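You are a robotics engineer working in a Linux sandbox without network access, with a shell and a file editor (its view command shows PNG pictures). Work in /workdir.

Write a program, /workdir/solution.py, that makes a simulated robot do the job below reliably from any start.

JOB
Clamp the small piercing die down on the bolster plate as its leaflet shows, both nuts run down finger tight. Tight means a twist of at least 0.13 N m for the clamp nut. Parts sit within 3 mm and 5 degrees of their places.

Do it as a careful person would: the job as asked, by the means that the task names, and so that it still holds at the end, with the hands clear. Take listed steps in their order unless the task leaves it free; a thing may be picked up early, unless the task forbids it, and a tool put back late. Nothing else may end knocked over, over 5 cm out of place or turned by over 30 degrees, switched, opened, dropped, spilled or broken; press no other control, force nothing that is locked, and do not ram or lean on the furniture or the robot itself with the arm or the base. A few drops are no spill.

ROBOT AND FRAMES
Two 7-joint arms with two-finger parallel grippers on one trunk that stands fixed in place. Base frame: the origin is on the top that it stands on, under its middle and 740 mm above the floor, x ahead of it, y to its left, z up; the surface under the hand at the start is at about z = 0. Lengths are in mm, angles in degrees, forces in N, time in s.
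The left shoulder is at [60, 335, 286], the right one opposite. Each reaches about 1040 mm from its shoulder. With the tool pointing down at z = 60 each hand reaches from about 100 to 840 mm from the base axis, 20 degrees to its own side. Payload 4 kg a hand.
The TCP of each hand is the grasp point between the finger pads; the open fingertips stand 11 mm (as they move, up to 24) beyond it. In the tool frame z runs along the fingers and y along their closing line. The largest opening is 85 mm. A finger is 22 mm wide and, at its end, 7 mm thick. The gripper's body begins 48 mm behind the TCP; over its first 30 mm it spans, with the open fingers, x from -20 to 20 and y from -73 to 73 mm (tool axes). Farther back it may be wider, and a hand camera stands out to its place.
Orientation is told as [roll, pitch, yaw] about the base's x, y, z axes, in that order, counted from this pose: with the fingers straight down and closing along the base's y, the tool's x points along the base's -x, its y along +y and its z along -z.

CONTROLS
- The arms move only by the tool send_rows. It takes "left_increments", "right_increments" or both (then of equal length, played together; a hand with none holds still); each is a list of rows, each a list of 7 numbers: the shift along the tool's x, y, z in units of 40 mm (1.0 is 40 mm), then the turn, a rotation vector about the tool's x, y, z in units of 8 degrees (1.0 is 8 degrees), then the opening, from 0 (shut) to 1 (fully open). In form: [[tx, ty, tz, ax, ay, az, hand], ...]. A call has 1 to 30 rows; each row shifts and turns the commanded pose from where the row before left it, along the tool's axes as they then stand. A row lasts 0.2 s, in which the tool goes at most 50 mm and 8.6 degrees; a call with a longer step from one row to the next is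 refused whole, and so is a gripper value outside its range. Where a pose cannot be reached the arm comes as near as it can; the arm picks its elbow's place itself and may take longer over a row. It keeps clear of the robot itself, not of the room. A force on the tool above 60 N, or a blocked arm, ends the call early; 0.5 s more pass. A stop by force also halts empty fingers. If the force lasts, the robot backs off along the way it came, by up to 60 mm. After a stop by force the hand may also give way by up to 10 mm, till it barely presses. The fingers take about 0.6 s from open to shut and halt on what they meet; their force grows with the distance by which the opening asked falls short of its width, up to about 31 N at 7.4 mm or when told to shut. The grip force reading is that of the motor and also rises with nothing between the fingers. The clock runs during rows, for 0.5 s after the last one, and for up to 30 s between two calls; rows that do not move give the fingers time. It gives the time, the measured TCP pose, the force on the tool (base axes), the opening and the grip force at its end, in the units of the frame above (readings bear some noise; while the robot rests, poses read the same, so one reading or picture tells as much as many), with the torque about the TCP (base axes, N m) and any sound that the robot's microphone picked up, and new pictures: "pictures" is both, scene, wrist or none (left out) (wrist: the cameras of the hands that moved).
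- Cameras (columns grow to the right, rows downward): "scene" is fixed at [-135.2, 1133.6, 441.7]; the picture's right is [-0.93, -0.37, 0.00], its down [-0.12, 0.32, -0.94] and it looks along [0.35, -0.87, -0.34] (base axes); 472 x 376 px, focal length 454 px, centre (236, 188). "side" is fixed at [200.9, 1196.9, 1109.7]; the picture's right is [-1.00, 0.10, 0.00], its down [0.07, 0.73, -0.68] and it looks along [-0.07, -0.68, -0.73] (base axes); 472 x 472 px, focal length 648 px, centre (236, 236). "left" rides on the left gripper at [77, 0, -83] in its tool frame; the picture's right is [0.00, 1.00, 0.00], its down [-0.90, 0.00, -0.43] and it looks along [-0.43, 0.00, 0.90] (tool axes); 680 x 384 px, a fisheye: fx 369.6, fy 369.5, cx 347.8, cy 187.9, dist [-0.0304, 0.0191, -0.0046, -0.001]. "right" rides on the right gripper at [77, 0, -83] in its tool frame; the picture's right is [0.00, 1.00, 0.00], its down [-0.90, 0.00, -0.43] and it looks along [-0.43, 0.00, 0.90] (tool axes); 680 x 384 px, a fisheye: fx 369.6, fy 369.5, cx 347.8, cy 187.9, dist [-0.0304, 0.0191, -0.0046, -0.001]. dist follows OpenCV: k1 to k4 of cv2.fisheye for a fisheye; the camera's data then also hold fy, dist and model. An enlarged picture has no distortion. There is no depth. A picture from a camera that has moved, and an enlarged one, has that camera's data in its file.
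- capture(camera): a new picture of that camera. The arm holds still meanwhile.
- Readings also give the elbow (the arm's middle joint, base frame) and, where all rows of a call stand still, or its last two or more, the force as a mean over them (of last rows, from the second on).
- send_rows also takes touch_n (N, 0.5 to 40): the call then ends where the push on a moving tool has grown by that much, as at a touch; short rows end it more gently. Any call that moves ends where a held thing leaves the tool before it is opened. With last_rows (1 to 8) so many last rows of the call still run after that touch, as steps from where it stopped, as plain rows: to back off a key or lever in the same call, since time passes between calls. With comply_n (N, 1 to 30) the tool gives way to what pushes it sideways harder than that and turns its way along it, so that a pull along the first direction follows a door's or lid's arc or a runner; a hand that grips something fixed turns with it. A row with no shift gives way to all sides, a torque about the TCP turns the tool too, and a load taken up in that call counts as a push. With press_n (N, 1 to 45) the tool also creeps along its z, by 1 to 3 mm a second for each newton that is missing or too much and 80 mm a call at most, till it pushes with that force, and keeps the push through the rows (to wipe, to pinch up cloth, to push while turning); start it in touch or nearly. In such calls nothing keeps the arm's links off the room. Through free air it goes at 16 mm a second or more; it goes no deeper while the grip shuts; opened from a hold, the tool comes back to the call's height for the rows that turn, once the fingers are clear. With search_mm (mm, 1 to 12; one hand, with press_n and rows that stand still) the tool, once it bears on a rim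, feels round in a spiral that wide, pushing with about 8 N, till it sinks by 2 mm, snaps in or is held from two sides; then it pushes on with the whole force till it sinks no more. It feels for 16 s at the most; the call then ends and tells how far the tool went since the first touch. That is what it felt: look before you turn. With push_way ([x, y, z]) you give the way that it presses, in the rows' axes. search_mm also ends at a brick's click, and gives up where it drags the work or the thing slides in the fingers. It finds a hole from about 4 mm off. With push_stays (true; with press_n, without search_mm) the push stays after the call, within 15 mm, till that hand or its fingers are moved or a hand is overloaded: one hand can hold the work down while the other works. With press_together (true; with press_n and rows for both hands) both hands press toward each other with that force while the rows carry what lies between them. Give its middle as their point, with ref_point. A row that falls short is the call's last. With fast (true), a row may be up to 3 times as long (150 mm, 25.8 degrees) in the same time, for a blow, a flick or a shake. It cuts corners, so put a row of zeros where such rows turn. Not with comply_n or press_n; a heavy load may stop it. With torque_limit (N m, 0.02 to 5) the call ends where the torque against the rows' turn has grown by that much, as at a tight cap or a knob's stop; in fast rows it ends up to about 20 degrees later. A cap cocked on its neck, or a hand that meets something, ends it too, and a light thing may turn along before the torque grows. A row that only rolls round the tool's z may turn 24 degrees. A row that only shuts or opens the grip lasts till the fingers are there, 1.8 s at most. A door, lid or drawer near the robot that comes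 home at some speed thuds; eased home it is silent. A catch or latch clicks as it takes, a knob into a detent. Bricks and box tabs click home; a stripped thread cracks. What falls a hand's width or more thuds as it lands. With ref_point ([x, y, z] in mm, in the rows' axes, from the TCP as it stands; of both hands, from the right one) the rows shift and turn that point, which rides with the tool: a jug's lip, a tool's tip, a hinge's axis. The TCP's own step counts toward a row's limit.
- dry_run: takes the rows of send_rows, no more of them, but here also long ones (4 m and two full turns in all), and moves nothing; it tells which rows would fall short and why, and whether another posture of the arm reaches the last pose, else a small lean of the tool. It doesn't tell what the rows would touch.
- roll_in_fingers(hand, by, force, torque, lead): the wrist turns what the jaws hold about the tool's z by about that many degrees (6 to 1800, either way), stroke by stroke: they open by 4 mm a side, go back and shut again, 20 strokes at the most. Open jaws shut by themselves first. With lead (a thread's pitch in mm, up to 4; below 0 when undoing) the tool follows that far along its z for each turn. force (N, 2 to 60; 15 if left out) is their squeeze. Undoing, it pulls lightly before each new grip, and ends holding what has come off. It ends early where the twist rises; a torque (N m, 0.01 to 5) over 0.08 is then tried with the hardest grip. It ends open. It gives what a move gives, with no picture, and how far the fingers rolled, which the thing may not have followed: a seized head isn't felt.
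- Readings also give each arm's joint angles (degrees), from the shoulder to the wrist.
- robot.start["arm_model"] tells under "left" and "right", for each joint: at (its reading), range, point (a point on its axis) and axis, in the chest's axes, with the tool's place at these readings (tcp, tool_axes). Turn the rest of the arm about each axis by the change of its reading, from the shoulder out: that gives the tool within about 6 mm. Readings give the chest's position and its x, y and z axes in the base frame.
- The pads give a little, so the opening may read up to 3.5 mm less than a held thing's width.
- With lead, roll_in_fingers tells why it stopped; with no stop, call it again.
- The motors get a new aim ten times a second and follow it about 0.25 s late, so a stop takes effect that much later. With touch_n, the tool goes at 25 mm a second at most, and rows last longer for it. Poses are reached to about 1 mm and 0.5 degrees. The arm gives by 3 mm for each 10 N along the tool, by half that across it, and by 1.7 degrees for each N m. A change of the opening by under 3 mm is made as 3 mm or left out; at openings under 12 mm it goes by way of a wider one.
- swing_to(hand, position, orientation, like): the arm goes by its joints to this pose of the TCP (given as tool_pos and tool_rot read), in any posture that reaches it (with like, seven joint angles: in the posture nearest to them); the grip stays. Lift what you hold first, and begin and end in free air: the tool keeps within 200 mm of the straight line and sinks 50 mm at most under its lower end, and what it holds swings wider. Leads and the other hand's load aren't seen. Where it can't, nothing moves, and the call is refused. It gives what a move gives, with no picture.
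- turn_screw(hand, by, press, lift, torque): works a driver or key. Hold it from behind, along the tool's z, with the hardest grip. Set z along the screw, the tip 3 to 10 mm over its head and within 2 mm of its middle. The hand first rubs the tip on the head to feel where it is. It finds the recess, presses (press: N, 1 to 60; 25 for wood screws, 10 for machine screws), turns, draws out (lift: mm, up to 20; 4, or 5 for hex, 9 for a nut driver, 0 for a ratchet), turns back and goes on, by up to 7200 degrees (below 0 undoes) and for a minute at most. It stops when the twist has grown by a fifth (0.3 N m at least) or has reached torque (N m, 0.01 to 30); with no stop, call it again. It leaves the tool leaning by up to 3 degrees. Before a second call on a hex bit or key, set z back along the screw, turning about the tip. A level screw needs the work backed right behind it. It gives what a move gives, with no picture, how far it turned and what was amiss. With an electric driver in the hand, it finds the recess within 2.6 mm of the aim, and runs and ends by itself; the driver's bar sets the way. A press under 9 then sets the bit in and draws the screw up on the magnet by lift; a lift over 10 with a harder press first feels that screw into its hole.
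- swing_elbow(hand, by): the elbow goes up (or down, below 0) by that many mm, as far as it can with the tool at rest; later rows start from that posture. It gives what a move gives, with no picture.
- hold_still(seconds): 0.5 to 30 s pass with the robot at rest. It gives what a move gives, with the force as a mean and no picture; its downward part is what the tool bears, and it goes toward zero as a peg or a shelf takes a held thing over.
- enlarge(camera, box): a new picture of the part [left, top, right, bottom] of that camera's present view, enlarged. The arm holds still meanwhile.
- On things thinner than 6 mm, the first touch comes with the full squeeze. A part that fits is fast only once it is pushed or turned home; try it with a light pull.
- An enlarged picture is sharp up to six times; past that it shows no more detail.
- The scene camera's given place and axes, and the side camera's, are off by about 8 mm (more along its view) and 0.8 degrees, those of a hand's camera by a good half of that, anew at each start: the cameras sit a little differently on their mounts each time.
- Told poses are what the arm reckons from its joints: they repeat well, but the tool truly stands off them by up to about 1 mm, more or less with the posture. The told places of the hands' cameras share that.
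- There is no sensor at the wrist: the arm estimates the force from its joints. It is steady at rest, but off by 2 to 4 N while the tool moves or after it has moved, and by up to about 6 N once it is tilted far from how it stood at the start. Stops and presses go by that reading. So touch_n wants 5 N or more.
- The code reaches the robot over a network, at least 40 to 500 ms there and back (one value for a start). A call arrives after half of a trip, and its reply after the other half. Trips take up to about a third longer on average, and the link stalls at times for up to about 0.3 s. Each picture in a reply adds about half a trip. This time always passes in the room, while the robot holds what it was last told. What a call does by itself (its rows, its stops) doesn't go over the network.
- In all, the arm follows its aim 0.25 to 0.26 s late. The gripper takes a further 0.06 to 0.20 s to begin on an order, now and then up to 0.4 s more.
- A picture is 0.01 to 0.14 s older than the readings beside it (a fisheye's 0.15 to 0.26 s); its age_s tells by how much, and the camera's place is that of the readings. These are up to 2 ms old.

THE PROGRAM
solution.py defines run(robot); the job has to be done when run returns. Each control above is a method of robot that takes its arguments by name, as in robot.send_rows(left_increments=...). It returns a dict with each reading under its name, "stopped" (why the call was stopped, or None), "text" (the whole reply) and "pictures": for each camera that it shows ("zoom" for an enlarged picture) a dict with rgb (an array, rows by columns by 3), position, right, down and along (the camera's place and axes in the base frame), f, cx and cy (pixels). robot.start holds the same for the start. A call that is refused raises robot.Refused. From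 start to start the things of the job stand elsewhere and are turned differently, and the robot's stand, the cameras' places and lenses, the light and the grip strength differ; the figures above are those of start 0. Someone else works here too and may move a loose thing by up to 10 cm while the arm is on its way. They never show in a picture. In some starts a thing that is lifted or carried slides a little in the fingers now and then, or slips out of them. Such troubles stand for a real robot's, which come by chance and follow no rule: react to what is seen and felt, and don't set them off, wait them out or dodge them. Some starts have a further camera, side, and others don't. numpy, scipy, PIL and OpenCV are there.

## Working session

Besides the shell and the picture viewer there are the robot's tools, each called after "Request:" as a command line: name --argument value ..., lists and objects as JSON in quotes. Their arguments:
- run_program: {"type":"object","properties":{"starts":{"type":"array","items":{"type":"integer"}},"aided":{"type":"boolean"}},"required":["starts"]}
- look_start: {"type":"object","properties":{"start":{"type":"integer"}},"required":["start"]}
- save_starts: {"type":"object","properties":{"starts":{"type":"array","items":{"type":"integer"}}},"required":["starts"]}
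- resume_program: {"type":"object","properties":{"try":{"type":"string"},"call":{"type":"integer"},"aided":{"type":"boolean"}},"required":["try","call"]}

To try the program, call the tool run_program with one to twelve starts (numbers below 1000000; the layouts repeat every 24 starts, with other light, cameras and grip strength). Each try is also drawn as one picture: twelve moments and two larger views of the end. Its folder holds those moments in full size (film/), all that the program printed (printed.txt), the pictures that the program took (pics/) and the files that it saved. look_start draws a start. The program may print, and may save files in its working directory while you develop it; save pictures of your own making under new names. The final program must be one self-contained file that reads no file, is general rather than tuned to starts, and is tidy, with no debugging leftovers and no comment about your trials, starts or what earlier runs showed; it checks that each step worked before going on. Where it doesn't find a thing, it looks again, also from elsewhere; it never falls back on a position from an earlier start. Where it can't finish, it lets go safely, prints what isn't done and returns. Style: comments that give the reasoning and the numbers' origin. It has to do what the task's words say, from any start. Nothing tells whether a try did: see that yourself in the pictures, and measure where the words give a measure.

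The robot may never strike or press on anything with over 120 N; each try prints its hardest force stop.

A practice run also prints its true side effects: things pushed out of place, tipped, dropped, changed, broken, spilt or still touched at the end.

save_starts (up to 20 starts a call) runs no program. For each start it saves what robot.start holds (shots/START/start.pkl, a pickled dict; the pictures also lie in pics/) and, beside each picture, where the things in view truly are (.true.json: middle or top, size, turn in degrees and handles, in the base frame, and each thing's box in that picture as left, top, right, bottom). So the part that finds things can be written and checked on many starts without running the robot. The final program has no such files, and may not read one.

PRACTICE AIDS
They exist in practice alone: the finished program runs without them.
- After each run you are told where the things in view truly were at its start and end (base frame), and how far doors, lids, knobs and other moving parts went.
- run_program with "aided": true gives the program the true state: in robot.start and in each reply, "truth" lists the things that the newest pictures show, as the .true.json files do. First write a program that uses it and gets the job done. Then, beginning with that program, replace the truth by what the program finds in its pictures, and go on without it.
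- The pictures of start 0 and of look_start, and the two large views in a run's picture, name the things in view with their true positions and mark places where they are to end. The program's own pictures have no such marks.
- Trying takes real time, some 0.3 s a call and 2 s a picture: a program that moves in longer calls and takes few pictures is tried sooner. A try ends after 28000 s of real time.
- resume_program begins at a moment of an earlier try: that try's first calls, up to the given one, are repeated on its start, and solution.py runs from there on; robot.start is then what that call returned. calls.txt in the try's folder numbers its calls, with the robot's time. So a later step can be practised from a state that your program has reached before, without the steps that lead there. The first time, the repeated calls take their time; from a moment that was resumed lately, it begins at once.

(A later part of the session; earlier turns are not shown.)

```bash
cd /workdir && cat src/d_arm.py src/e_bench.py
```

```text
# ---------------------------------------------------------------- the arms

DOWN = np.diag([-1.0, 1.0, -1.0])      # tool axes at roll, pitch and yaw zero
# The hand camera in the tool frame as the robot tells it; its true place on
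# the mount is measured at each start.
CAMERA = pose((77.0, 0.0, -83.8), turn([0, -25.48, 0]) @ turn([0, 0, 90]))
SHOULDER = {"left": np.array([60.0, 330.0, 286.0]), "right": np.array([60.0, -330.0, 286.0])}
UPPER_ARM, FOREARM, HAND = 420.8, 314.4, 309.5   # from robot.start["arm_model"]
LINK_RADIUS = 48.0
# Shoulder to wrist: 244 mm with the elbow at its stop, 735 mm stretched.
WRIST_RANGE = (256.0, 724.0)
FULL_OPENING = 85.0
TOUCH = 8.0                            # N; the force reading wanders by up to 6 N on the move


def tip_reach(opening):
    """How far the fingertips stand beyond the TCP: they ride on links 57 mm long."""
    def along(width):
        return np.sqrt(57.15 ** 2 - (width / 2 - 5.0) ** 2)
    return 11.3 + along(opening) - along(FULL_OPENING)


def hand_boxes(opening):
    """The hand as boxes [low corner, high corner] in the tool frame; the first six are the fingers."""
    pad, tip = opening / 2, tip_reach(opening)
    finger = [[(-11, pad, tip - 40), (11, pad + 7.5, tip)],
              [(-11, pad, tip - 40), (11, pad + 14, tip - 6)],
              [(-18, pad, tip - 60), (18, pad + 33, tip - 38)]]
    other = [[(low[0], -high[1], low[2]), (high[0], -low[1], high[2])] for low, high in finger]
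    links = max(pad + 33, pad / 2 + 52)
    body = [[(-20, -links, tip - 78), (20, links, tip - 56)],
            [(-20, -70, -104), (20, 70, tip - 76)],
            [(-39, -39, -HAND), (39, 39, -98)],       # palm and wrist
            [(38, -16, -135), (101, 16, -84)],        # camera on its stalk
            [(38, -51, -178), (81, 51, -137)],        # the arm's own camera housing
            [(-56, -16, -130), (-30, 16, -84)]]       # plug housing
    return np.array(finger + other + body, float)


def box_solid(box):
    return np.c_[np.vstack([np.eye(3), -np.eye(3)]), np.r_[box[1], -box[0]]]


def box_gap(boxes, spheres):
    """Least distance between boxes and spheres [x, y, z, radius] given in the same frame."""
    if not len(spheres):
        return np.inf
    centres = spheres[None, :, :3]
    outside = np.maximum(np.maximum(boxes[:, :1] - centres, centres - boxes[:, 1:]), 0)
    return (norm(outside, axis=2) - spheres[:, 3]).min()


def rod(start, end, radius):
    """A rod as a row of spheres."""
    count = int(norm(np.subtract(end, start)) / (0.6 * radius)) + 2
    return np.linspace([*start, radius], [*end, radius], count)


def rod_gap(start, end, spheres):
    """Least distance between the axis of a rod and spheres."""
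    span = end - start
    share = np.clip((spheres[:, :3] - start) @ span / (span @ span), 0, 1)
    return (norm(start + np.outer(share, span) - spheres[:, :3], axis=1) - spheres[:, 3]).min()


def tool_pose(position, yaw, lean=(0, 0, 0)):
    """The tool pointing down, turned by the yaw and then leant by a level rotation vector."""
    return pose(position, turn(lean) @ turn([0, 0, yaw]) @ DOWN)


def yaw_and_lean(tool):
    axis = np.cross([0, 0, -1.0], tool[:3, 2])
    lean = axis / max(norm(axis), 1e-9) * tilt_of(tool)
    return yaw_of(turn(-lean) @ tool[:3, :3] @ DOWN), lean


class Load:
    """A thing in the fingers: its pose in the tool frame, and the opening that it keeps them at."""

    def __init__(self, thing, grip, held, width):
        self.thing, self.shape, self.grip, self.held, self.width = thing, thing.shape, grip, held, width


class Arm:
    """One arm.  Rows are steps from the commanded pose, which is therefore kept in `aim`."""

    def __init__(self, robot, name):
        self.robot, self.name, self.shoulder = robot, name, SHOULDER[name]
        self.reply = robot.start
        self.aim = self.tool
        self.opening = FULL_OPENING      # as asked; 0 while gripping
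        self.mount = CAMERA
        self.load = None

    def reading(self, key):
        return np.array(self.reply[f"{self.name}_{key}"], float)

    @property
    def tool(self):
        rotation = Rotation.from_euler("xyz", self.reading("tool_rot"), degrees=True).as_matrix()
        return pose(self.reading("tool_pos"), rotation @ DOWN)

    @property
    def width(self):
        return float(self.reading("width"))

    def links(self, tool):
        """Elbow and wrist for a pose, with the elbow straight up."""
        wrist = tool[:3, 3] - HAND * tool[:3, 2]
        span = wrist - self.shoulder
        hinge = np.array([-span[1], span[0], 0]) / norm(span[:2])
        lift = np.arccos(min(1.0, (UPPER_ARM ** 2 + span @ span - FOREARM ** 2) / (2 * UPPER_ARM * norm(span))))
        return self.shoulder + turn(-np.degrees(lift) * hinge) @ span * UPPER_ARM / norm(span), wrist

    def strain(self, tool):
        """How near a pose takes the joints to their ends: 0 is easy, inf is out of reach."""
        elbow, wrist = self.links(tool)
        upper, forearm, distance = elbow - self.shoulder, wrist - elbow, norm(wrist - self.shoulder)
        bend_axis = np.cross(forearm, tool[:3, 2])
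        bend = np.degrees(np.arctan2(norm(bend_axis), forearm @ tool[:3, 2]))
        roll = np.degrees(np.arctan2(abs(bend_axis @ tool[:3, 0]), -bend_axis @ tool[:3, 1]))
        # Joints 6 and 7 end at 117 and 175 degrees; a straight wrist is singular, as is one over the shoulder.
        if not (WRIST_RANGE[0] <= distance <= WRIST_RANGE[1] and norm((upper + forearm)[:2]) > 120
                and 15 <= bend <= 110 and roll <= 165 and bend_axis @ np.cross(upper, forearm) > 0):
            return np.inf
        return max(0, 290 - distance, distance - 680) / 40 + max(0, roll - 110) / 50

    def joints(self, tool):
        """The joint angles of that posture: each joint in turn sets one more direction right."""
        model = self.robot.start["arm_model"][self.name]
        axes, points, tool_axes = (np.array(model[key]) for key in ("axis", "point", "tool_axes"))
        elbow, wrist = self.links(tool)
        upper, forearm = elbow - self.shoulder, wrist - elbow
        directions = [(axes[1], np.cross(upper, forearm)), (points[3] - points[1], upper),
                      (axes[3], np.cross(upper, forearm)), (points[5] - points[3], forearm),
                      (axes[5], np.cross(forearm, tool[:3, 2])), (tool_axes[2], tool[:3, 2]),
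                      (tool_axes[1], tool[:3, 1])]
        turned, changes = np.eye(3), []
        for axis, (first, last) in zip(axes, directions):
            axis = turned @ axis
            first, last = np.cross(axis, turned @ first), np.cross(axis, last)
            changes.append(np.degrees(np.arctan2(axis @ np.cross(first, last), first @ last)))
            turned = turn(changes[-1] * axis) @ turned
        return wrap(np.add(model["at"], changes))

    def easy_yaw(self, point):
        """The yaw in the middle of joint 7's range, for a wrist over that point."""
        return np.degrees(np.arctan2(point[1] - self.shoulder[1], point[0] - self.shoulder[0])) - 180

    def wound_yaw(self, tool):
        """Yaw counted so that going from one to another never crosses the stop of joint 7."""
        middle = self.easy_yaw(tool[:2, 3] - HAND * tool[:2, 2])
        return middle + wrap(yaw_and_lean(tool)[0] - middle)

    def steps(self, start, end, stride=36.0, sweep=7.5):
        """Poses from start (left out) to end, so many mm and degrees apart: by default, one row."""
        first, last = self.wound_yaw(start), self.wound_yaw(end)
        if norm(turn_vector(inv(start) @ end)) < 25 and norm(end[:3, 3] - start[:3, 3]) < 60:
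            last = first + wrap(last - first)
        lean, last_lean = yaw_and_lean(start)[1], yaw_and_lean(end)[1]
        shift = end[:3, 3] - start[:3, 3]
        count = int(max(norm(shift) / stride, np.hypot(last - first, norm(last_lean - lean)) / sweep)) + 1
        return [tool_pose(start[:3, 3] + k * shift, first + k * (last - first), lean + k * (last_lean - lean))
                for k in np.arange(1, count + 1) / count]

    def rows(self, path):
        rows = []
        for before, after in zip([self.aim] + path, path):
            step = inv(before) @ after
            rows.append([*map(float, np.r_[step[:3, 3] / 40, turn_vector(step) / 8]),
                         min(1.0, self.opening / FULL_OPENING)])
        return {f"{self.name}_increments": rows}

    def take(self, reply):
        """Note a reply, and whether the load is still there."""
        self.reply = reply
        self.aim = self.tool
        if self.load and (abs(self.width - self.load.width) > 3 or "left the tool" in (reply["stopped"] or "")):
            # Fingers that went on shutting might take hold of something else.
            load, self.load, self.opening = self.load, None, self.width
            raise Trouble(f"the {load.shape.name} has slipped out of the fingers")

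    def play(self, path, **options):
        """Send the poses as rows; returns why the arm stopped, or None."""
        for first in range(0, len(path), 30):
            part = path[first:first + 30]
            self.take(self.robot.send_rows(**self.rows(part), **options))
            error = inv(self.tool) @ part[-1]
            if self.reply["stopped"] or norm(error[:3, 3]) > 10:
                return self.reply["stopped"] or "the arm fell short"
            # In free air most of what is missing is sag, which the next move should make up for;
            # the rest is friction in the joints, which turns with the way they go.
            self.aim = part[-1] if options else self.tool @ nudge(0.3 * np.r_[error[:3, 3], turn_vector(error)])
        return None

    def move(self, goal, stride=36.0, **options):
        return self.play(self.steps(self.aim, goal, stride) + [goal], **options)

    def swing(self, goal):
        """Go to a pose by the joints.  Rows would let the elbow drift round till a joint is at its end."""
        angles = Rotation.from_matrix(goal[:3, :3] @ DOWN).as_euler("xyz", degrees=True)
        try:
            self.take(self.robot.swing_to(hand=self.name, position=goal[:3, 3].tolist(),
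                                          orientation=angles.tolist(), like=self.joints(goal).tolist()))
        except self.robot.Refused as refusal:
            raise Trouble(f"the {self.name} arm cannot go there: {refusal}") from refusal
        if self.reply["stopped"]:
            raise Trouble(f"the {self.name} arm stopped on its way: {self.reply['stopped']}")

    def home_in(self, goal):
        """Small moves till the measured pose is the goal, to the joints' play of 0.3 mm."""
        for _ in range(4):
            error = inv(self.tool) @ goal
            if norm(error[:3, 3]) < 0.3 and norm(turn_vector(error)) < 0.2:
                return
            self.move(goal)

    def lower(self, goal, force=TOUCH, **options):
        """Go to a pose by feel; returns why the arm stopped before it, or None."""
        return self.move(goal, stride=5.0, touch_n=force, **options)

    def feel_for_hole(self):
        """Feel round in a spiral till the load sinks over its posts, and push it down with 10 N."""
        down = [*map(float, -self.aim[2, :3])]
        self.take(self.robot.send_rows(**self.rows([self.aim] * 3), press_n=10, search_mm=4, push_way=down))

    def can_follow(self, path):
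        """The robot's own word on a path: it knows its joints and its body."""
        some = [path[k] for k in np.unique(np.linspace(0, len(path) - 1, 30).astype(int))]
        return not self.robot.dry_run(**self.rows(some)).get(f"{self.name} hand would fall short")

    def set_opening(self, opening):
        self.opening = float(np.clip(opening, 0, FULL_OPENING))
        self.play([self.aim] * 3)

    def fingers(self):
        """The fingers as solids in the tool frame."""
        return [box_solid(box) for box in hand_boxes(self.width)[:6]]

    def look(self, point=None, radius=None):
        """An enlarged picture round a point, or of all that the fingers leave free."""
        box = [70.0, 0.0, 625.0, 270.0]
        if point is not None:
            lens = self.robot.start["pictures"][self.name]
            seen = apply(inv(self.tool @ self.mount), point)
            angle = np.arctan2(norm(seen[:2]), seen[2])          # the fisheye is nearly equidistant
            middle = [lens["cx"], lens["cy"]] + lens["f"] * angle * seen[:2] / max(norm(seen[:2]), 1e-9)
            half = lens["f"] * np.arctan2(radius, norm(seen))
            size = np.array(lens["rgb"].shape[1::-1])
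            middle = np.clip(middle, 20, size - 20)
            box = [*map(float, np.r_[np.maximum(middle - half, 0), np.minimum(middle + half, size)])]
        picture = self.robot.enlarge(camera=self.name, box=box)["pictures"]["zoom"]
        # The camera's axes are told more finely than the tool's angles.
        axes = np.array([picture["right"], picture["down"], picture["along"]]).T @ CAMERA[:3, :3].T
        tool = pose(self.reading("tool_pos"), Rotation.from_matrix(axes).as_matrix())
        return Shot(picture, tool, self.mount, self.fingers())


# ---------------------------------------------------------------- the bench

# Where parts may lie: the bench top, short of the wall and of the next job.
BENCH_LOW, BENCH_HIGH = np.array([-100.0, -360.0]), np.array([720.0, 780.0])
WALL_BEHIND = 385.0                    # from the middle of the bolster, which is bolted to the bench
# The robot's camera pole (foot, bracket, leaning tube) and the columns of its arms.
ROBOT_BODY = np.vstack(
    [np.c_[arc(0, 0, 40, 50, spacing=5)[:, :3], np.full(63, 3.0)], rod((0, 0, 40), (0, 0, 80), 36),
     rod((-5, 0, 100), (-180, 0, 800), 22)]
    + [rod((-120, y, 90), (65, y, 90), 11) for y in (-25, -8, 8, 25)]
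    + [rod((*shoulder[:2], 0), (*shoulder[:2], 300), 49) for shoulder in SHOULDER.values()])
PARTS = {DIE: 1, WASHER: 2, HEEL: 2, RISER: 2, STRAP: 2, NUT: 2}
# Heights in the finished stack.
RISER_TOP = PLATE_TOP + RISER.height
SHOE_TOP = RISER_TOP + DIE.level
STRAP_TOP = SHOE_TOP + STRAP.height
WASHER_TOP = STRAP_TOP + WASHER.height
# Grid of the search in a wide view, and the least score that a true find has there.
WIDE_SEARCH = {RISER: (1.5, 0.6), DIE: (2.0, 0.45), HEEL: (1.5, 0.55), STRAP: (2.0, 0.5),
               WASHER: (1.5, 0.65), NUT: (1.0, 0.55), BOLSTER: (3.0, 0.3), BLANK: (3.0, 0.5)}


def sightings(shots, shape, floor=0.0, low=BENCH_LOW, high=BENCH_HIGH):
    """Where a shape shows in wide views, the best supported place first: [(support, pose)]."""
    step, least = WIDE_SEARCH[shape]
    finds = []
    for shot in shots:
        first, last = np.maximum(shot.tool[:2, 3] - 330, low), np.minimum(shot.tool[:2, 3] + 330, high)
        if (last > first + 20).all():
            finds += [(score, place) for score, place in search(shot, shape, first, last, step, floor, 8)
                      if score > least and right_colour(shot, shape, place)]
    finds.sort(key=lambda find: -find[0])
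    places = []
    for score, place in finds:
        if all(apart(place, other) > max(16, 0.8 * shape.size[1]) for _, other in places):
            # A print or a reflection does not lie at the same spot in a second view.
            again = [other_score for other_score, other in finds if apart(place, other) < 12]
            places.append((score + 0.3 * sum(again[1:2]), place))
    return sorted(places, key=lambda find: -find[0])


class Thing:
    """A shape at a pose."""

    def __init__(self, shape, place):
        self.shape, self.place = shape, place
        self.doubtful = False            # so far it has only shown faintly, from afar

    def covers(self, point, margin=0.0):
        return (abs(apply(inv(self.place), point)[:2]) < self.shape.size[:2] / 2 + margin).all()

    def seen_at(self, place):
        """Take a new pose; of those that look alike, the one nearest to the old pose."""
        change = yaw_of(inv(self.place) @ place)
        self.place = place @ flat(yaw=(wrap(change, self.shape.period) if self.shape.period else 0) - change)


class Bench:
    """What is known to stand where."""

    def __init__(self):
        self.bolster = None              # a Thing
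        self.leaflet = None              # the pose of its foot
        self.others = []                 # Things that are no part of the job
        self.loose, self.mounted = [], []
        self.mirages = []                # Things of wide views that were not there on a close look

    def tall(self):
        """Spheres for all that rises above the carrying height."""
        spheres = [ROBOT_BODY]
        if self.bolster:
            spheres.append([[self.bolster.place[0, 3] + WALL_BEHIND + 1e5, 0, 0, 1e5]])
        if self.leaflet is not None:
            # Its face and its two sides; the radius of 8 mm is the doubt about its place.
            half, rods = LEAFLET_WIDTH / 2, []
            for x, _, z in np.linspace(0, [LEAFLET_DEPTH, 0, LEAFLET_HEIGHT], 25):
                rods += [line((x, -half, z), (x, half, z), 12)]
                rods += [line((x, y, -1), (x, y, z + 6), 12) for y in (half, -half)]
            points = apply(self.leaflet, np.vstack(rods)[:, :3])
            spheres.append(np.c_[points, np.full(len(points), 8.0)])
        return np.vstack(spheres)

    def spheres(self, without=None):
        """Spheres for everything but one thing."""
        things = [self.bolster] + self.others + self.loose + self.mounted
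        posts = [rod(*apply(self.bolster.place, [(x, y, bottom), (x, y, top + 3 - radius)]), radius)
                 for x, y, radius, bottom, top in BOLSTER.posts]
        return np.vstack([self.tall()] + posts
                         + [thing.shape.spheres(thing.place) for thing in things if thing is not without])

    def ground(self, point):
        """Height of the broad surface at a point."""
        if self.bolster.covers(point):
            return PLATE_TOP
        return REST_FLOOR if self.on_rest(point) else 0.0

    def on_rest(self, point):
        return any(thing.shape is REST and thing.covers(point) for thing in self.others)

    def taken(self, place):
        """Whether something that is known to be there fills the place of a pose."""
        point = place[:3, 3]
        x, y, _ = apply(inv(self.leaflet), point)
        return (x > 0 and abs(y) < LEAFLET_WIDTH / 2) or any(
            thing.shape is not REST and thing.covers(point)
            and point[2] < thing.place[2, 3] + thing.shape.level - 3
            for thing in [self.bolster] + self.others + self.loose + self.mounted)

    def screens(self, without=None):
        """The solids of the bolster and what is on it."""
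        return [solid for thing in [self.bolster] + self.mounted if thing is not without
                for solid in moved_solids(thing.place, thing.shape.solids)]

    def missing(self):
        """The parts that are neither mounted nor known to lie somewhere, one entry for each."""
        return [shape for shape, count in PARTS.items()
                for _ in range(count - sum(thing.shape is shape for thing in self.loose + self.mounted))]

    def lose(self, thing):
        """A thing is not where it was thought to be."""
        self.loose.remove(thing)
        if thing.doubtful:
            self.mirages.append(thing)

    def candidates(self, shots, shape, floors):
        """(Support, Thing) for whatever looks like the shape in wide views, lying at one of these heights."""
        corners = apply(self.bolster.place, [(170 * a, 60 * b, 0) for a, b in SIGNS])[:, :2]
        found = []
        for floor in floors:
            within = (corners.min(axis=0), corners.max(axis=0)) if floor >= PLATE_TOP else ()
            places = [find for find in sightings(shots, shape, floor, *within) if not self.taken(find[1])]
            for support, place in places[:5]:
                place, share = best_fit(shots, shape, place)
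                vain = sum(other.shape is shape and apart(place, other.place) < 12 for other in self.mirages)
                found.append((support + share - 0.4 * vain, Thing(shape, place)))
        return found

    def take_stock(self, shots, least):
        """Add the missing parts that wide views show with at least that much support."""
        for shape in dict.fromkeys(self.missing()):
            # Parts lie on the bench and washers on their rest; one that has fallen may lie on the bolster.
            for floors in ([0, REST.height] if shape is WASHER else [0], [PLATE_TOP, SHOE_TOP, STRAP_TOP]):
                found = self.candidates(shots, shape, floors) if shape in self.missing() else []
                for support, thing in sorted(found, key=lambda find: -find[0]):
                    if support > least and shape in self.missing() and not any(
                            other.shape is shape and apart(thing.place, other.place) < 0.8 * shape.size[1]
                            for other in self.loose + self.mounted):
                        thing.doubtful = support < 1.6
                        self.loose.append(thing)
                        note('stock', shape.name, support, thing.place[:3, 3], float(yaw_of(thing.place)))
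        # The rest shows little of itself, but it lies under the two washers.
        washers = [thing.place[:3, 3] for thing in self.loose if thing.shape is WASHER and thing.place[2, 3] > 6]
        if len(washers) == 2 and abs(norm(washers[1] - washers[0]) - RIB_SPACING) < 5:
            along = washers[1] - washers[0]
            self.others = [thing for thing in self.others if thing.shape is not REST] + [
                Thing(REST, flat(*np.mean(washers, axis=0)[:2], 0, np.degrees(np.arctan2(along[1], along[0]))))]
```

```bash
cd /workdir && cat src/f_plan.py
```

```text
# ---------------------------------------------------------------- planning

OVER_ALL = 305.0                       # TCP height at which the fingertips clear the leaflet
PARK = {"left": tool_pose((150, 670, OVER_ALL), -105), "right": tool_pose((290, -540, OVER_ALL), -150)}
CARRY = STUD_TOP + 22                  # nothing in the hand travels lower than this
APPROACH = 30.0                        # the last stretch to a thing is made along the fingers, by feel
PLAY = 10.0                            # the fingers open this much wider than what they take


class Grip:
    """A way to hold a shape: `pose` is the tool's in the shape's frame."""

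    def __init__(self, shape, direction, width, lean=0, along=0.0, tip=None):
        # The tool leans about its closing line, so the pads stay flat on the thing.  Its axis goes
        # through the middle of what the pads cover; the fingers' lowest corner is at the height `tip`.
        tip = shape.tip if tip is None else tip
        rotation = turn([0, 0, direction - 90]) @ turn([0, lean, 0]) @ DOWN
        middle = (max(tip, 0) + shape.height) / 2
        self.depth = (middle - tip - 11 * abs(rotation[2, 0])) / abs(rotation[2, 2])
        # A nut taken askew may turn till its flats lie on the pads.
        self.askew = wrap(direction - 30, 60) if shape is NUT else 0
        self.width = shape.size[1] if self.askew else width
        centre = apply(flat(yaw=direction - 90), (along, 0, middle))
        self.pose = pose(centre + (self.depth - tip_reach(self.width)) * rotation[:, 2], rotation)
        self.opening, self.lean = width + PLAY, lean
        self.drop = 1.5 - tip if tip < 0 else 0.0       # fingers that reach below it let it go this high
        # Things slide in the fingers by several mm, so a grip on less than 10 mm is a poor one.
        self.cost = abs(lean) / 10 + abs(self.askew) / 8 + abs(along) / 5 + max(0, 10 - shape.height + tip)


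def grips_of(shape, deep=False):
    """The ways to hold a shape, the best first; deep ones reach below it."""
    # Long things can also be taken off their middle, where there is no room for better.
    shares = (0, 0.15, -0.15, 0.3, -0.3) if shape in (RISER, STRAP) else (0,)
    grips = [Grip(shape, direction, width, lean, share * shape.size[0 if direction % 180 else 1], tip)
             for direction, width in shape.grips for share in shares
             for lean in (0, 10, -10, 20, -20, 26, -26, 35, -35)
             for tip in ([shape.tip, REST_FLOOR + 2 - REST.height] if deep else [shape.tip])]
    return sorted((grip for grip in grips if grip.depth >= 0), key=lambda grip: grip.cost)


def alike(shape, place):
    """The poses that are as good as this one."""
    period = 30 if shape is NUT else shape.period or 30
    return [place @ flat(yaw=yaw) for yaw in range(0, 360, period)]


def hand_gap(tool, boxes, spheres):
    """Least distance from boxes in the tool frame to spheres."""
    near = spheres[norm(spheres[:, :3] - apply(tool, (0, 0, -130)), axis=1) - spheres[:, 3] < 230]
    return box_gap(boxes, np.c_[apply(inv(tool), near[:, :3]), near[:, 3]])


class Planner:
    """Chooses arms, grips and routes that keep clear of what is on the bench."""

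    def __init__(self, bench, arms):
        self.bench, self.arms = bench, arms
        self.active = None               # the arm that is not parked
        self.failed = []                 # (arm, tool pose) that were tried in vain

    def arms_in_turn(self):
        return sorted(self.arms, key=lambda arm: arm is not self.active)

    @contextlib.contextmanager
    def trying(self, arm, tool):
        """If the way to a grip runs into trouble, later plans keep away from that grip."""
        try:
            yield
        except Trouble:
            self.failed.append((arm, tool))
            raise

    def parked_other(self, arm):
        """Spheres for the other arm, with the 15 mm that the robot itself keeps from it."""
        other = next(other for other in self.arms if other is not arm)
        corners = [other.shoulder * [1, 1, 0], other.shoulder, *other.links(PARK[other.name]), PARK[other.name][:3, 3]]
        return np.vstack([rod(a, b, LINK_RADIUS + 15) for a, b in zip(corners, corners[1:])])

    @staticmethod
    def room(arm, tool, boxes, spheres):
        """(Room round hand and forearm, strain) at a pose; no room if it is out of reach."""
        strain = arm.strain(tool)
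        if strain == np.inf:
            return -np.inf, strain
        elbow, wrist = arm.links(tool)
        high = spheres[spheres[:, 2] + spheres[:, 3] > 200]
        links = min(rod_gap(elbow, wrist, high), rod_gap(wrist, wrist + 140 * tool[:3, 2], high))
        return min(hand_gap(tool, boxes, spheres), links - LINK_RADIUS), strain

    def effort(self, arm, place, grip, spheres):
        """How hard it is to come straight down to a grip on a thing at that place; inf if it can't be."""
        tool, boxes = place @ grip.pose, hand_boxes(grip.opening)
        failures = sum(arm is tried and norm(tool[:3, 3] - there[:3, 3]) < 20
                       and norm(turn_vector(inv(tool) @ there)) < 25 for tried, there in self.failed)
        tips = apply(tool, [(11 * a, (grip.width / 2 + 4) * b, tip_reach(grip.width)) for a, b in SIGNS])
        if any(tip[2] < self.bench.ground(tip) + 0.3 for tip in tips):
            return np.inf
        spheres = spheres[spheres[:, 2] + spheres[:, 3] > tips[:, 2].min() - 0.3]
        worst = 0.0
        for there in [tool, tool @ flat(z=-APPROACH)] + [raised(tool, z) for z in (30, 60, CARRY - place[2, 3])]:
            gap, strain = self.room(arm, there, boxes, spheres)
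            if gap < 1.0:
                return np.inf
            worst = max(worst, strain + max(0, 8 - gap) / 2)
        return worst + 10 * failures

    def transfer(self, thing, targets, upright=False):
        """The easiest (cost, arm, grip, target) that takes a thing to one of the targets."""
        best, spheres = (np.inf, None, None, None), self.bench.spheres(without=thing)
        on_rib = self.bench.on_rest(thing.place[:3, 3]) and abs(thing.place[2, 3] - REST.height) < 1
        for arm in self.arms_in_turn():
            around = np.vstack([spheres, self.parked_other(arm)])
            for grip in grips_of(thing.shape, deep=on_rib and thing.shape is WASHER):
                cost = grip.cost + 0.5 * (arm is not self.active)
                if cost >= best[0] or (upright and grip.lean):
                    continue
                cost += self.effort(arm, thing.place, grip, around)
                for target in targets:
                    if cost < best[0]:
                        total = cost + self.effort(arm, raised(target, grip.drop), grip, around)
                        best = (total, arm, grip, target) if total < best[0] else best
        return best

    def free_spots(self, thing):
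        """Places in the open middle of the bench to set a thing down, the roomiest first."""
        spheres = self.bench.spheres(without=thing)
        spheres = spheres[spheres[:, 2] - spheres[:, 3] < CARRY]
        grid = [np.array([x, y, 0.0]) for x in range(180, 560, 20) for y in range(-100, 620, 20)]
        room = [(norm(spheres[:, :2] - point[:2], axis=1) - spheres[:, 3]).min() for point in grid]
        spots = []
        for index in np.argsort(room)[::-1]:
            spot = pose(grid[index])
            if room[index] > thing.shape.radius + 15 and not self.bench.taken(spot) \
                    and all(apart(spot, other) > 80 for other in spots):
                spots.append(spot)
        return spots

    def by_way_of_bench(self, thing, targets, upright):
        """Where no one grip serves both ends: a transfer to a free spot from which one does."""
        start, best = thing.place, (np.inf, None, None, None)
        for spot in self.free_spots(thing)[:6]:
            for stop in (spot @ flat(yaw=yaw) for yaw in range(0, 360, 45)):
                thing.place = stop
                onward = self.transfer(thing, targets, upright)[0]
                thing.place = start
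                if onward < best[0]:
                    cost, *rest = self.transfer(thing, [stop])
                    best = (cost + onward, *rest) if cost + onward < best[0] else best
            if best[1]:
                break
        return best

    def route(self, arm, goal):
        """Poses from where the arm is to a goal; both are at the carrying height or above."""
        boxes = hand_boxes(arm.width if arm.load else max(arm.width, arm.opening))
        if arm.load:
            corners = apply(arm.load.held, arm.load.shape.corners)
            boxes = np.vstack([boxes, [[corners.min(axis=0), corners.max(axis=0)]]])
        spheres = np.vstack([self.bench.tall(), self.parked_other(arm)])
        start = arm.aim
        # A wide berth on the way, or what the ends allow.
        gaps = [self.room(arm, end, boxes, spheres)[0] for end in (start, goal)]
        least = min([25.0] + [gap - 2 for gap in gaps if gap > -np.inf])
        if gaps[1] < 0:
            raise Trouble(f"no room for the {arm.name} hand where it should go")
        halfway = (arm.wound_yaw(start) + arm.wound_yaw(goal)) / 2
        side = np.sign(arm.shoulder[1])
        for via in (None, (330, 260 * side), (330, 100), (330, 520 * side), (230, 100 * side)):
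            for height in (0, 190, 240, OVER_ALL, OVER_ALL + 45):
                first, last = (raised(end, max(0, height - end[2, 3])) for end in (start, goal))
                middle = [tool_pose((*via, max(first[2, 3], last[2, 3])), halfway)] if via else []
                corners = [start, first] + middle + [last, goal]
                legs = [(a, b) for a, b in zip(corners, corners[1:]) if not np.allclose(a, b)]
                path = [step for leg in legs for step in arm.steps(*leg)]
                if all(self.room(arm, step, boxes, spheres)[0] >= least for step in path[1:]):
                    # The joints take a curve from one pose to the next: 4 mm off the line in 100 mm.
                    return [step for leg in legs for step in arm.steps(*leg, 100.0 if least > 10 else 50.0, 35.0)]
        raise Trouble(f"no clear way for the {arm.name} arm")
```

```bash
cd /workdir && cat src/g_job.py
```

```text
# ---------------------------------------------------------------- the job

# Hand places (x, y, yaw) from which every spot of the bench is seen from two sides.
SURVEY = {"left": [(420, 520, -130), (190, 560, -120), (280, 240, -190)],
          "right": [(230, -30, -150), (420, -70, -170), (340, 170, -110)]}
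# The leaflet's steps: each part with its seat on the bolster and the top of the posts that it goes
# over.  A strap has its bend over the middle of the heel block and its open end on the die's shoe.
STEPS = ([(RISER, flat(side * DOWEL_X, 0, PLATE_TOP, 90), DOWEL_TOP) for side in (1, -1)]
         + [(DIE, flat(0, 0, RISER_TOP), DOWEL_TOP)]
         + [(HEEL, flat(side * RING_X, 0, PLATE_TOP), PLATE_TOP) for side in (1, -1)]
         + [(STRAP, flat(yaw=yaw) @ flat(RING_X - 38, 0, SHOE_TOP), STUD_TOP) for yaw in (0, 180)]
         + [(WASHER, flat(side * STUD_X, 0, STRAP_TOP), STUD_TOP) for side in (1, -1)]
         + [(NUT, flat(side * STUD_X, 0, WASHER_TOP), STUD_TOP) for side in (1, -1)])
HOVER = 14.0                           # a part is checked this far above what it will meet
DOWN_WITHIN = 2.5                      # the arm and the pictures tell a height to about 1 mm each
PILOT = 10.0                           # a nut drops this far over the stud's plain end
TWIST = 0.28                           # N m: twice what is asked, since the wrist only estimates it
SEEN, PLAINLY_SEEN = 0.5, 0.7          # share of its outline that a part shows when it is there
OFF_SEAT, OFF_ANGLE = 2.2, 3.5         # of the 3 mm and 5 degrees allowed, leaving room for error


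class Job:
    def __init__(self, robot):
        self.robot = robot
        self.arms = [Arm(robot, "left"), Arm(robot, "right")]
        self.bench = Bench()
        self.planner = Planner(self.bench, self.arms)
        self.thing = None                # the part that is being worked on

    # ------------------------------------------------------------ getting about

    def travel(self, arm, goal):
        """Go to a pose at the carrying height or above, with the other arm parked."""
        active = self.planner.active
        if active not in (None, arm):
            self.travel(active, PARK[active.name])
        self.planner.active = arm
        for step in self.planner.route(arm, goal):
            arm.swing(step)
        if not arm.load and abs(arm.width - arm.opening) > 2:
            arm.set_opening(arm.opening)

    def try_travel(self, arm, goal):
        """The same for a pose that is not needed; whether there was a way."""
        try:
            self.planner.route(arm, goal)
        except Trouble:
            return False
        self.travel(arm, goal)
        return True

    def rise(self, arm):
        """Straight up, till hand and load are at the carrying height."""
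        lowest = apply(arm.aim, (0, 0, tip_reach(arm.width)))[2] - 11 * abs(arm.aim[2, 0])
        if arm.load:
            lowest = min(lowest, apply(arm.aim @ arm.load.held, arm.load.shape.corners)[:, 2].min())
        stopped = lowest < CARRY - 1 and arm.move(raised(arm.aim, CARRY - lowest), stride=18.0)
        if stopped:
            raise Trouble(f"the {arm.name} arm stopped as it rose: {stopped}")

    def let_go(self, arm):
        arm.load = None
        arm.set_opening(arm.width + PLAY)
        self.rise(arm)

    # ------------------------------------------------------------ finding things

    def survey(self, arm, turned=0):
        arm.opening = FULL_OPENING
        return [arm.look() for x, y, yaw in SURVEY[arm.name]
                if self.try_travel(arm, tool_pose((x, y, OVER_ALL), yaw + turned))]

    def measure_camera(self, arm):
        """Four views of the bolster, a quarter turn apart and from two heights."""
        plate = self.bench.bolster.place
        outward = arm.easy_yaw(plate[:2, 3])
        for side in (1, -1):
            shots = []
            for along, height, yaw in ((-40, 240, -135), (40, 150, -45), (-40, 150, 45), (40, 240, 135)):
                self.travel(arm, tool_pose(apply(plate, (side * along, 0, height)), outward + side * yaw))
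                shots.append(arm.look(apply(plate, (side * along / 2, 0, 40)), 130))
            mount, plate, share = calibrate(shots, plate)
            note('calibrate', arm.name, six(inv(CAMERA) @ mount), six(plate), share)
            if share > 0.65:
                arm.mount, self.bench.bolster.place = mount, plate
                return
        raise Trouble(f"the {arm.name} camera's views of the bolster do not agree")

    def get_bearings(self):
        """Find the bolster, measure both cameras against it, and map the bench."""
        bench, shots = self.bench, []
        for arm in self.arms:
            arm.swing(tool_pose((*arm.aim[:2, 3], OVER_ALL), arm.easy_yaw(arm.aim[:2, 3])))
        self.arms[1].swing(PARK["right"])
        for arm in self.arms:
            own = self.survey(arm)
            for turned in (50, -50, None):
                found = [] if bench.bolster else sightings(own, BOLSTER)
                if found and found[0][0] > 0.6:
                    bench.bolster = Thing(BOLSTER, found[0][1])
                if bench.bolster:
                    break
                if turned is None:
                    raise Trouble("the bolster plate is not to be seen")
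                own += self.survey(arm, turned)
            shots += own
            bench.leaflet = find_leaflet(shots)[1]
            self.measure_camera(arm)
            for shot in own:
                shot.mount = arm.mount
        bench.leaflet = find_leaflet(shots)[1]
        bench.others = [Thing(BLANK, place) for _, place in sightings(shots, BLANK)
                        if not bench.bolster.covers(place[:3, 3], 60) and not bench.taken(place)][:1]
        note('leaflet', bench.leaflet[:2, 3], float(yaw_of(bench.leaflet)), [thing.place[:2, 3] for thing in bench.others])
        self.take_stock(shots, 1.35)
        self.restock()

    def take_stock(self, shots, least):
        """Note the missing parts that wide views show, and have a close look at the doubtful ones."""
        self.bench.take_stock(shots, least)
        for thing in list(self.bench.loose):
            if thing.doubtful:
                self.look_up(thing)

    def restock(self):
        """Look round, from ever new sides and with ever less doubt, till no part is missing."""
        shots = []
        for turned, least in ((0, 1.35), (50, 1.2), (-50, 0.9)):
            for arm in self.planner.arms_in_turn():
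                if self.bench.missing():
                    shots = shots[-3:] + self.survey(arm, turned)
                    self.take_stock(shots, least)
        if self.bench.missing():
            raise Trouble(f"a {self.bench.missing()[0].name} is nowhere to be seen")

    def look_up(self, thing):
        """Go to where a thing should be and look; if it is not there, it counts as missing."""
        x, y, _ = apply(thing.place, thing.shape.middle)
        views = ((arm, tool_pose((x, y, height), arm.easy_yaw((x, y)) + yaw)) for height in (CARRY + 35, OVER_ALL)
                 for arm in self.planner.arms_in_turn() for yaw in (0, 45, -45, 90, -90, 135, -135))
        arm = next((arm for arm, view in views if self.try_travel(arm, view)), None)
        if not (arm and self.spot(arm, thing)):
            self.bench.lose(thing)

    def close_look(self, arm, thing, margin):
        shot = arm.look(apply(thing.place, thing.shape.middle), thing.shape.radius + margin)
        shot.screens += self.bench.screens(without=thing)
        return shot

    def spot(self, arm, thing):
        """Look closely for a thing where it was last seen; whether it is there."""
        shape, place = thing.shape, thing.place
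        shots = [self.close_look(arm, thing, 30)]
        note('shot', 'spot', shots[0], shape, place)
        finds = search(shots[0], shape, place[:2, 3] - 24, place[:2, 3] + 24, WIDE_SEARCH[shape][0] / 2, place[2, 3], 2)
        fits = [best_fit(shots, shape, find) for score, find in finds
                if score > 0.85 or score > 0.4 and right_colour(shots[0], shape, find)]
        note('spot', shape.name, [round(find[0], 2) for find in finds], [round(fit[1], 2) for fit in fits])
        if not fits:
            return False
        place, share = max(fits, key=lambda fit: fit[1])
        if share < PLAINLY_SEEN:
            # It may lie higher, lower or aslant.  A second view from another side settles that.
            pivot = flat(*place[:2, 3])
            for yaw in (70, -70, 35, -35):
                if self.try_travel(arm, pivot @ flat(z=20, yaw=yaw) @ inv(pivot) @ arm.aim):
                    shots.append(self.close_look(arm, thing, 30))
                    break
            ray = place[:3, 3] - shots[0].camera[:3, 3]
            fits = [best_fit(shots, shape, pose(ray * z / ray[2]) @ place, ANYHOW, (6, 4) + NARROWING)
                    for z in (0, 6, -6, 12, -12)]
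            place, share = max(fits, key=lambda fit: fit[1])
            note(' two views', share, six(place))
            for floor in (self.bench.ground(place[:3, 3]), REST.height):
                if tilt_of(place) < 3 and abs(place[2, 3] - floor) < 2.5:
                    place = refine(shots, shape, flat(*place[:2, 3], floor, yaw_of(place)), ON_TABLE)[0]
        if share > SEEN:
            thing.seen_at(place)
            thing.doubtful = False
        return share > SEEN

    # ------------------------------------------------------------ handling

    def pick(self, arm, thing, grip):
        """Take a thing that the hand stands over, and lift it."""
        shape, goal = thing.shape, thing.place @ grip.pose
        near = goal @ flat(z=-max(APPROACH, shape.height - shape.tip + 10))
        path = arm.steps(arm.aim, near, 20.0) + [near]
        with self.planner.trying(arm, goal):
            if not arm.can_follow(path + [goal]):
                raise Trouble(f"the {arm.name} arm cannot get at the {shape.name} that way")
            stopped = arm.play(path)
            if not stopped:
                arm.home_in(near)
                stopped = arm.lower(goal)
            note(' down', stopped, six(inv(goal) @ arm.tool), arm.reading('force'))
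            if stopped and arm.tool[2, 3] > goal[2, 3] + 1.5:
                raise Trouble(f"the fingers met something on their way to the {shape.name}")
        arm.home_in(goal)
        arm.set_opening(0)
        note(' grip', arm.width, grip.width, six(inv(goal) @ arm.tool), arm.reading('force'))
        if not grip.width - 4.5 < arm.width < grip.opening - PLAY + 1.5:
            raise Trouble(f"the fingers shut to {arm.width:.0f} mm at the {shape.name}")
        # The pads have set it straight.  It has not left its place yet, so its height is
        # known, and one picture shows how it sits in the hand.
        guess = arm.tool @ inv(grip.pose)
        guess[2, 3] = thing.place[2, 3]
        shot = arm.look(apply(guess, shape.middle), norm(shape.size) / 2 + 6)
        spread = (1.5, 1.5, 1.0, 0.01, 0.01, 1 + abs(grip.askew) / 4 if shape.period else 0.01)
        place, share = max((refine([shot], shape, guess @ flat(yaw=yaw), spread) for yaw in {0, grip.askew}),
                           key=lambda fit: fit[1])
        note('shot', 'held', shot, shape, guess)
        note(' held', share, six(inv(guess) @ place))
        if share < SEEN:
            raise Trouble(f"the {shape.name} does not sit in the fingers as it should")
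        arm.load = Load(thing, grip, inv(shot.tool) @ place, arm.width)
        self.rise(arm)

    def check_hold(self, arm):
        """See anew how the load sits in the fingers, for it may have slid."""
        shape, held = arm.load.shape, arm.load.held
        shot = arm.look(apply(arm.tool @ held, shape.middle), norm(shape.size) / 2 + 10)
        fits = []
        for slide in (0, 3, 6, 9, 12):
            # Between flat pads it can shift along the tool's x and z and turn about its y.
            slid = inv(shot.tool) @ raised(shot.tool @ held, -slide)
            pivot = pose(apply(slid, shape.middle))
            x, share = align([shot], shape,
                             lambda x, shot: (shot.tool @ pivot @ nudge(x) @ inv(pivot) @ slid, shot.camera),
                             (1.5, 0.6, 2, 0.3, 2, 0.3), NARROWING)
            fits.append((share - 0.05 * (slide > 0), pivot @ nudge(x) @ inv(pivot) @ slid))
        share, seen = max(fits, key=lambda fit: fit[0])
        note(' in hand', [round(fit[0], 2) for fit in fits], six(inv(held) @ seen), arm.width)
        note('shot', 'hold', shot, shape, shot.tool @ held)
        if share > SEEN:
            arm.load.held = seen

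    def plate_shift(self, arm, point):
        """How the bolster round a point seems to be displaced in the arm's present posture.

        The arm misjudges its own place by a millimetre or two, differently in each posture.
        Load and bolster seen from one and the same place share that error, so it drops out.
        """
        plate = self.bench.bolster.place
        shot = arm.look(point, 110)
        shot.screens += self.bench.screens() + moved_solids(shot.tool @ arm.load.held, arm.load.shape.solids)
        seen, share = refine([shot], BOLSTER, plate, (1.5, 1.5, 1.0, 0.15, 0.15, 0.3), (4, 3, 2, 1.2, 0.8))
        note(' plate', share, apply(seen @ inv(plate), point) - point, turn_vector(seen @ inv(plate)))
        note('shot', 'plate', shot, BOLSTER, plate)
        return seen @ inv(plate) if share > SEEN else np.eye(4)

    def put(self, arm, place, posts=0.0, short=0.0):
        """Set the load down at a place, or `short` above it, over posts that rise so high from there.

        Returns the place as the arm reckons it in its present posture.
        """
        load = arm.load
        target = place = place @ flat(yaw=yaw_of(load.grip.pose @ load.held) if load.grip.askew else 0)

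        def tool_for(height):
            return raised(target, height) @ inv(load.held)

        def gap():
            return (apply(arm.tool @ load.held, load.shape.middle) - apply(target, load.shape.middle))[2] - short

        hover = max(posts, short) + HOVER
        self.travel(arm, tool_for(CARRY - apply(place, load.shape.corners)[:, 2].min()))
        for _ in range(3):
            arm.move(tool_for(hover), stride=15.0)
            self.check_hold(arm)
            if self.bench.bolster.covers(place[:3, 3]):
                target = self.plate_shift(arm, place[:3, 3]) @ place
            arm.home_in(tool_for(hover))
            stopped = arm.lower(tool_for(short if load.grip.drop else short - 3))
            note(' put', bool(stopped), gap(), six(inv(target) @ arm.tool @ load.held), arm.reading('force'))
            if gap() > DOWN_WITHIN:
                self.check_hold(arm)
            if gap() > DOWN_WITHIN and posts:
                if gap() + short > posts - 5:
                    arm.feel_for_hole()
                else:
                    # On the posts, but binding: firmer, and giving way to them.
                    arm.lower(tool_for(short - 3), 2.5 * TOUCH, comply_n=4.0)
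                note(' pushed', arm.reply['stopped'], gap(), arm.reading('force'))
            if gap() < DOWN_WITHIN:
                arm.move(arm.tool)       # take the push off
                return target
        raise Trouble(f"the {load.shape.name} stops {gap():.0f} mm above its place")

    def set_aside(self, arm):
        """Set the load down at a free spot."""
        self.rise(arm)
        thing, grip = arm.load.thing, arm.load.grip
        spheres = np.vstack([self.bench.spheres(without=thing), self.planner.parked_other(arm)])
        for spot in self.planner.free_spots(thing):
            for place in (spot @ flat(yaw=yaw) for yaw in range(0, 360, 45)):
                if self.planner.effort(arm, raised(place, grip.drop), grip, spheres) < 3:
                    thing.place = self.put(arm, place, short=grip.drop)
                    return
        raise Trouble(f"there is no free spot for the {thing.shape.name}")

    def off_seat(self, arm, thing):
        """What a picture shows to be amiss with a part that should be at its place, or None."""
        shot = self.close_look(arm, thing, 15)
        place, share = refine([shot], thing.shape, thing.place, ON_TABLE)
        angle = abs(yaw_of(inv(thing.place) @ place)) if thing.shape.period else 0
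        note(' check', thing.shape.name, share, six(inv(thing.place) @ place))
        note('shot', 'check', shot, thing.shape, thing.place)
        if share < SEEN:
            return f"the {thing.shape.name} is not seen at its place"
        if apart(place, thing.place) > OFF_SEAT or angle > OFF_ANGLE:
            return f"the {thing.shape.name} is {apart(place, thing.place):.1f} mm and {angle:.0f} degrees off"
        return None

    # ------------------------------------------------------------ nuts

    def see_nut(self, arm, seat):
        """The pose of a nut that is somewhere on its stud."""
        shot = arm.look(apply(seat, (0, 0, 16)), 28)
        shot.screens += self.bench.screens()
        fits = [refine([shot], NUT, seat @ flat(0, 0, z, yaw), (0.4, 0.4, 2, 0.01, 0.01, 8))
                for z in range(0, 16, 3) for yaw in (0, 20, 40)]
        place, share = max(fits, key=lambda fit: fit[1])
        note(' nut', share, six(inv(seat) @ place))
        note('shot', 'nut', shot, NUT, seat)
        if share < SEEN:
            raise Trouble("the clamp nut is not seen on its stud")
        return flat(*seat[:2, 3], max(place[2, 3], seat[2, 3]), yaw_of(place))

    def roll(self, arm, by):
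        """Turn the nut (clockwise from above if positive); whether the twist asked was reached."""
        arm.load = None
        arm.take(self.robot.roll_in_fingers(hand=arm.name, by=by, lead=float(np.sign(by) * PITCH), torque=TWIST))
        arm.opening = arm.width
        note(' roll', by, arm.reply.get('fingers rolled'), arm.reply['stopped'], arm.tool[:3, 3], arm.width, arm.reading('force'))
        return "rose to the torque" in (arm.reply["stopped"] or "")

    def run_down(self, arm, seat):
        """Turn a nut that is held on the end of its stud till it is tight on the washer."""
        tight = self.roll(arm, 360)      # the first turn, while it is still held square
        for _ in range(10):
            nut = self.see_nut(arm, seat)
            gap = nut[2, 3] - seat[2, 3]
            if tight and gap > 2.5:
                # Stiff before it is down: it is crossed on the thread, so back off and start anew.
                self.roll(arm, -360)
                arm.set_opening(NUT.size[1] + PLAY)
                tight = False
                continue
            # The fingers go on the stud's axis, square to the flats and clear of the washer.
            grips = [nut @ Grip(NUT, direction, NUT.size[1], tip=4.5).pose for direction in range(30, 390, 60)]
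            goal = min(grips, key=lambda goal: norm(turn_vector(inv(arm.aim) @ goal)))
            arm.lower(goal)
            arm.home_in(goal)
            # A nut that was tight and does not budge at a second try is done.
            was_tight, tight = tight, self.roll(arm, int(min(1800, 360 * gap / PITCH + 360)))
            if was_tight and tight:
                return
        raise Trouble("the clamp nut does not run down")

    # ------------------------------------------------------------ one step of the leaflet

    def choose(self, shape, seat):
        """The part, arm, grip and target of the next move, and whether that target is the seat."""
        targets = alike(shape, self.bench.bolster.place @ seat)
        things = [thing for thing in self.bench.loose if thing.shape is shape]
        # One that lies on the bolster is in the way, so it goes first.
        things = [thing for thing in things if self.bench.bolster.covers(thing.place[:3, 3])] or things
        for planner in (self.planner.transfer, self.planner.by_way_of_bench):
            plans = [(*planner(thing, targets, shape is NUT), thing) for thing in things]
            cost, arm, grip, target, thing = min(plans, key=lambda plan: plan[0])
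            if arm:
                note('PLAN', shape.name, arm.name, planner.__name__, cost, grip.width, grip.lean, grip.askew, grip.drop, thing.place[:3, 3])
                return thing, arm, grip, target, planner == self.planner.transfer
        raise Trouble(f"neither arm can get at the {shape.name}")

    def move_part(self, shape, seat, posts):
        """Take a part to its seat, or else to a spot where it can be gripped better; whether it is seated."""
        seen = None
        for _ in range(5):
            thing, arm, grip, target, direct = self.choose(shape, seat)
            self.thing, arm.opening = thing, grip.opening
            with self.planner.trying(arm, thing.place @ grip.pose):
                self.travel(arm, raised(thing.place, CARRY - thing.place[2, 3]) @ grip.pose)
            if seen == (arm, thing):
                break
            if not self.spot(arm, thing):
                self.bench.lose(thing)
                raise Trouble(f"the {shape.name} is not where it was")
            seen = arm, thing
        self.pick(arm, thing, grip)
        if not direct:
            thing.place = self.put(arm, target, short=grip.drop)
            self.let_go(arm)
            return False
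        short = STUD_TOP - PILOT - seat[2, 3] if shape is NUT else grip.drop
        thing.place = self.put(arm, target, max(0.0, posts - seat[2, 3]), short)
        if shape is NUT:
            self.run_down(arm, thing.place)
        self.let_go(arm)
        amiss = shape is not NUT and self.off_seat(arm, thing)
        if amiss:
            raise Trouble(amiss)
        thing.place = target
        self.bench.loose.remove(thing)
        self.bench.mounted.append(thing)
        return True

    def free_hand(self):
        """Set down whatever the working hand holds, and lift the hand clear."""
        arm = self.planner.active
        if arm is None:
            return
        with contextlib.suppress(Trouble):
            if arm.load:
                self.set_aside(arm)
                arm.load = None
        with contextlib.suppress(Trouble):
            if arm.load:
                arm.lower(raised(arm.aim, -arm.aim[2, 3]))
        with contextlib.suppress(Trouble):
            self.let_go(arm)

    def mount(self, shape, seat, posts):
        for _ in range(10):
            try:
                if self.thing in self.bench.loose:
                    self.look_up(self.thing)
                self.restock()
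                if self.move_part(shape, seat, posts):
                    return
                self.thing = None
            except Trouble as trouble:
                print(f"Trying again: {trouble}.")
                note(self.planner.active.tool[:3, 3], self.planner.active.reply['stopped'], truth(self, shape))
                self.free_hand()
        raise Trouble(f"the {shape.name} could not be mounted")


def run(robot):
    job, done = Job(robot), 0
    try:
        job.get_bearings()
        for step in STEPS:
            job.mount(*step)
            done += 1
        print("The die is clamped: all parts are at their places and both nuts are tight.")
    except (Trouble, robot.Refused) as trouble:
        print(f"Not done: {trouble}. Still to be mounted: {', '.join(step[0].name for step in STEPS[done:])}.")
        job.free_hand()
```

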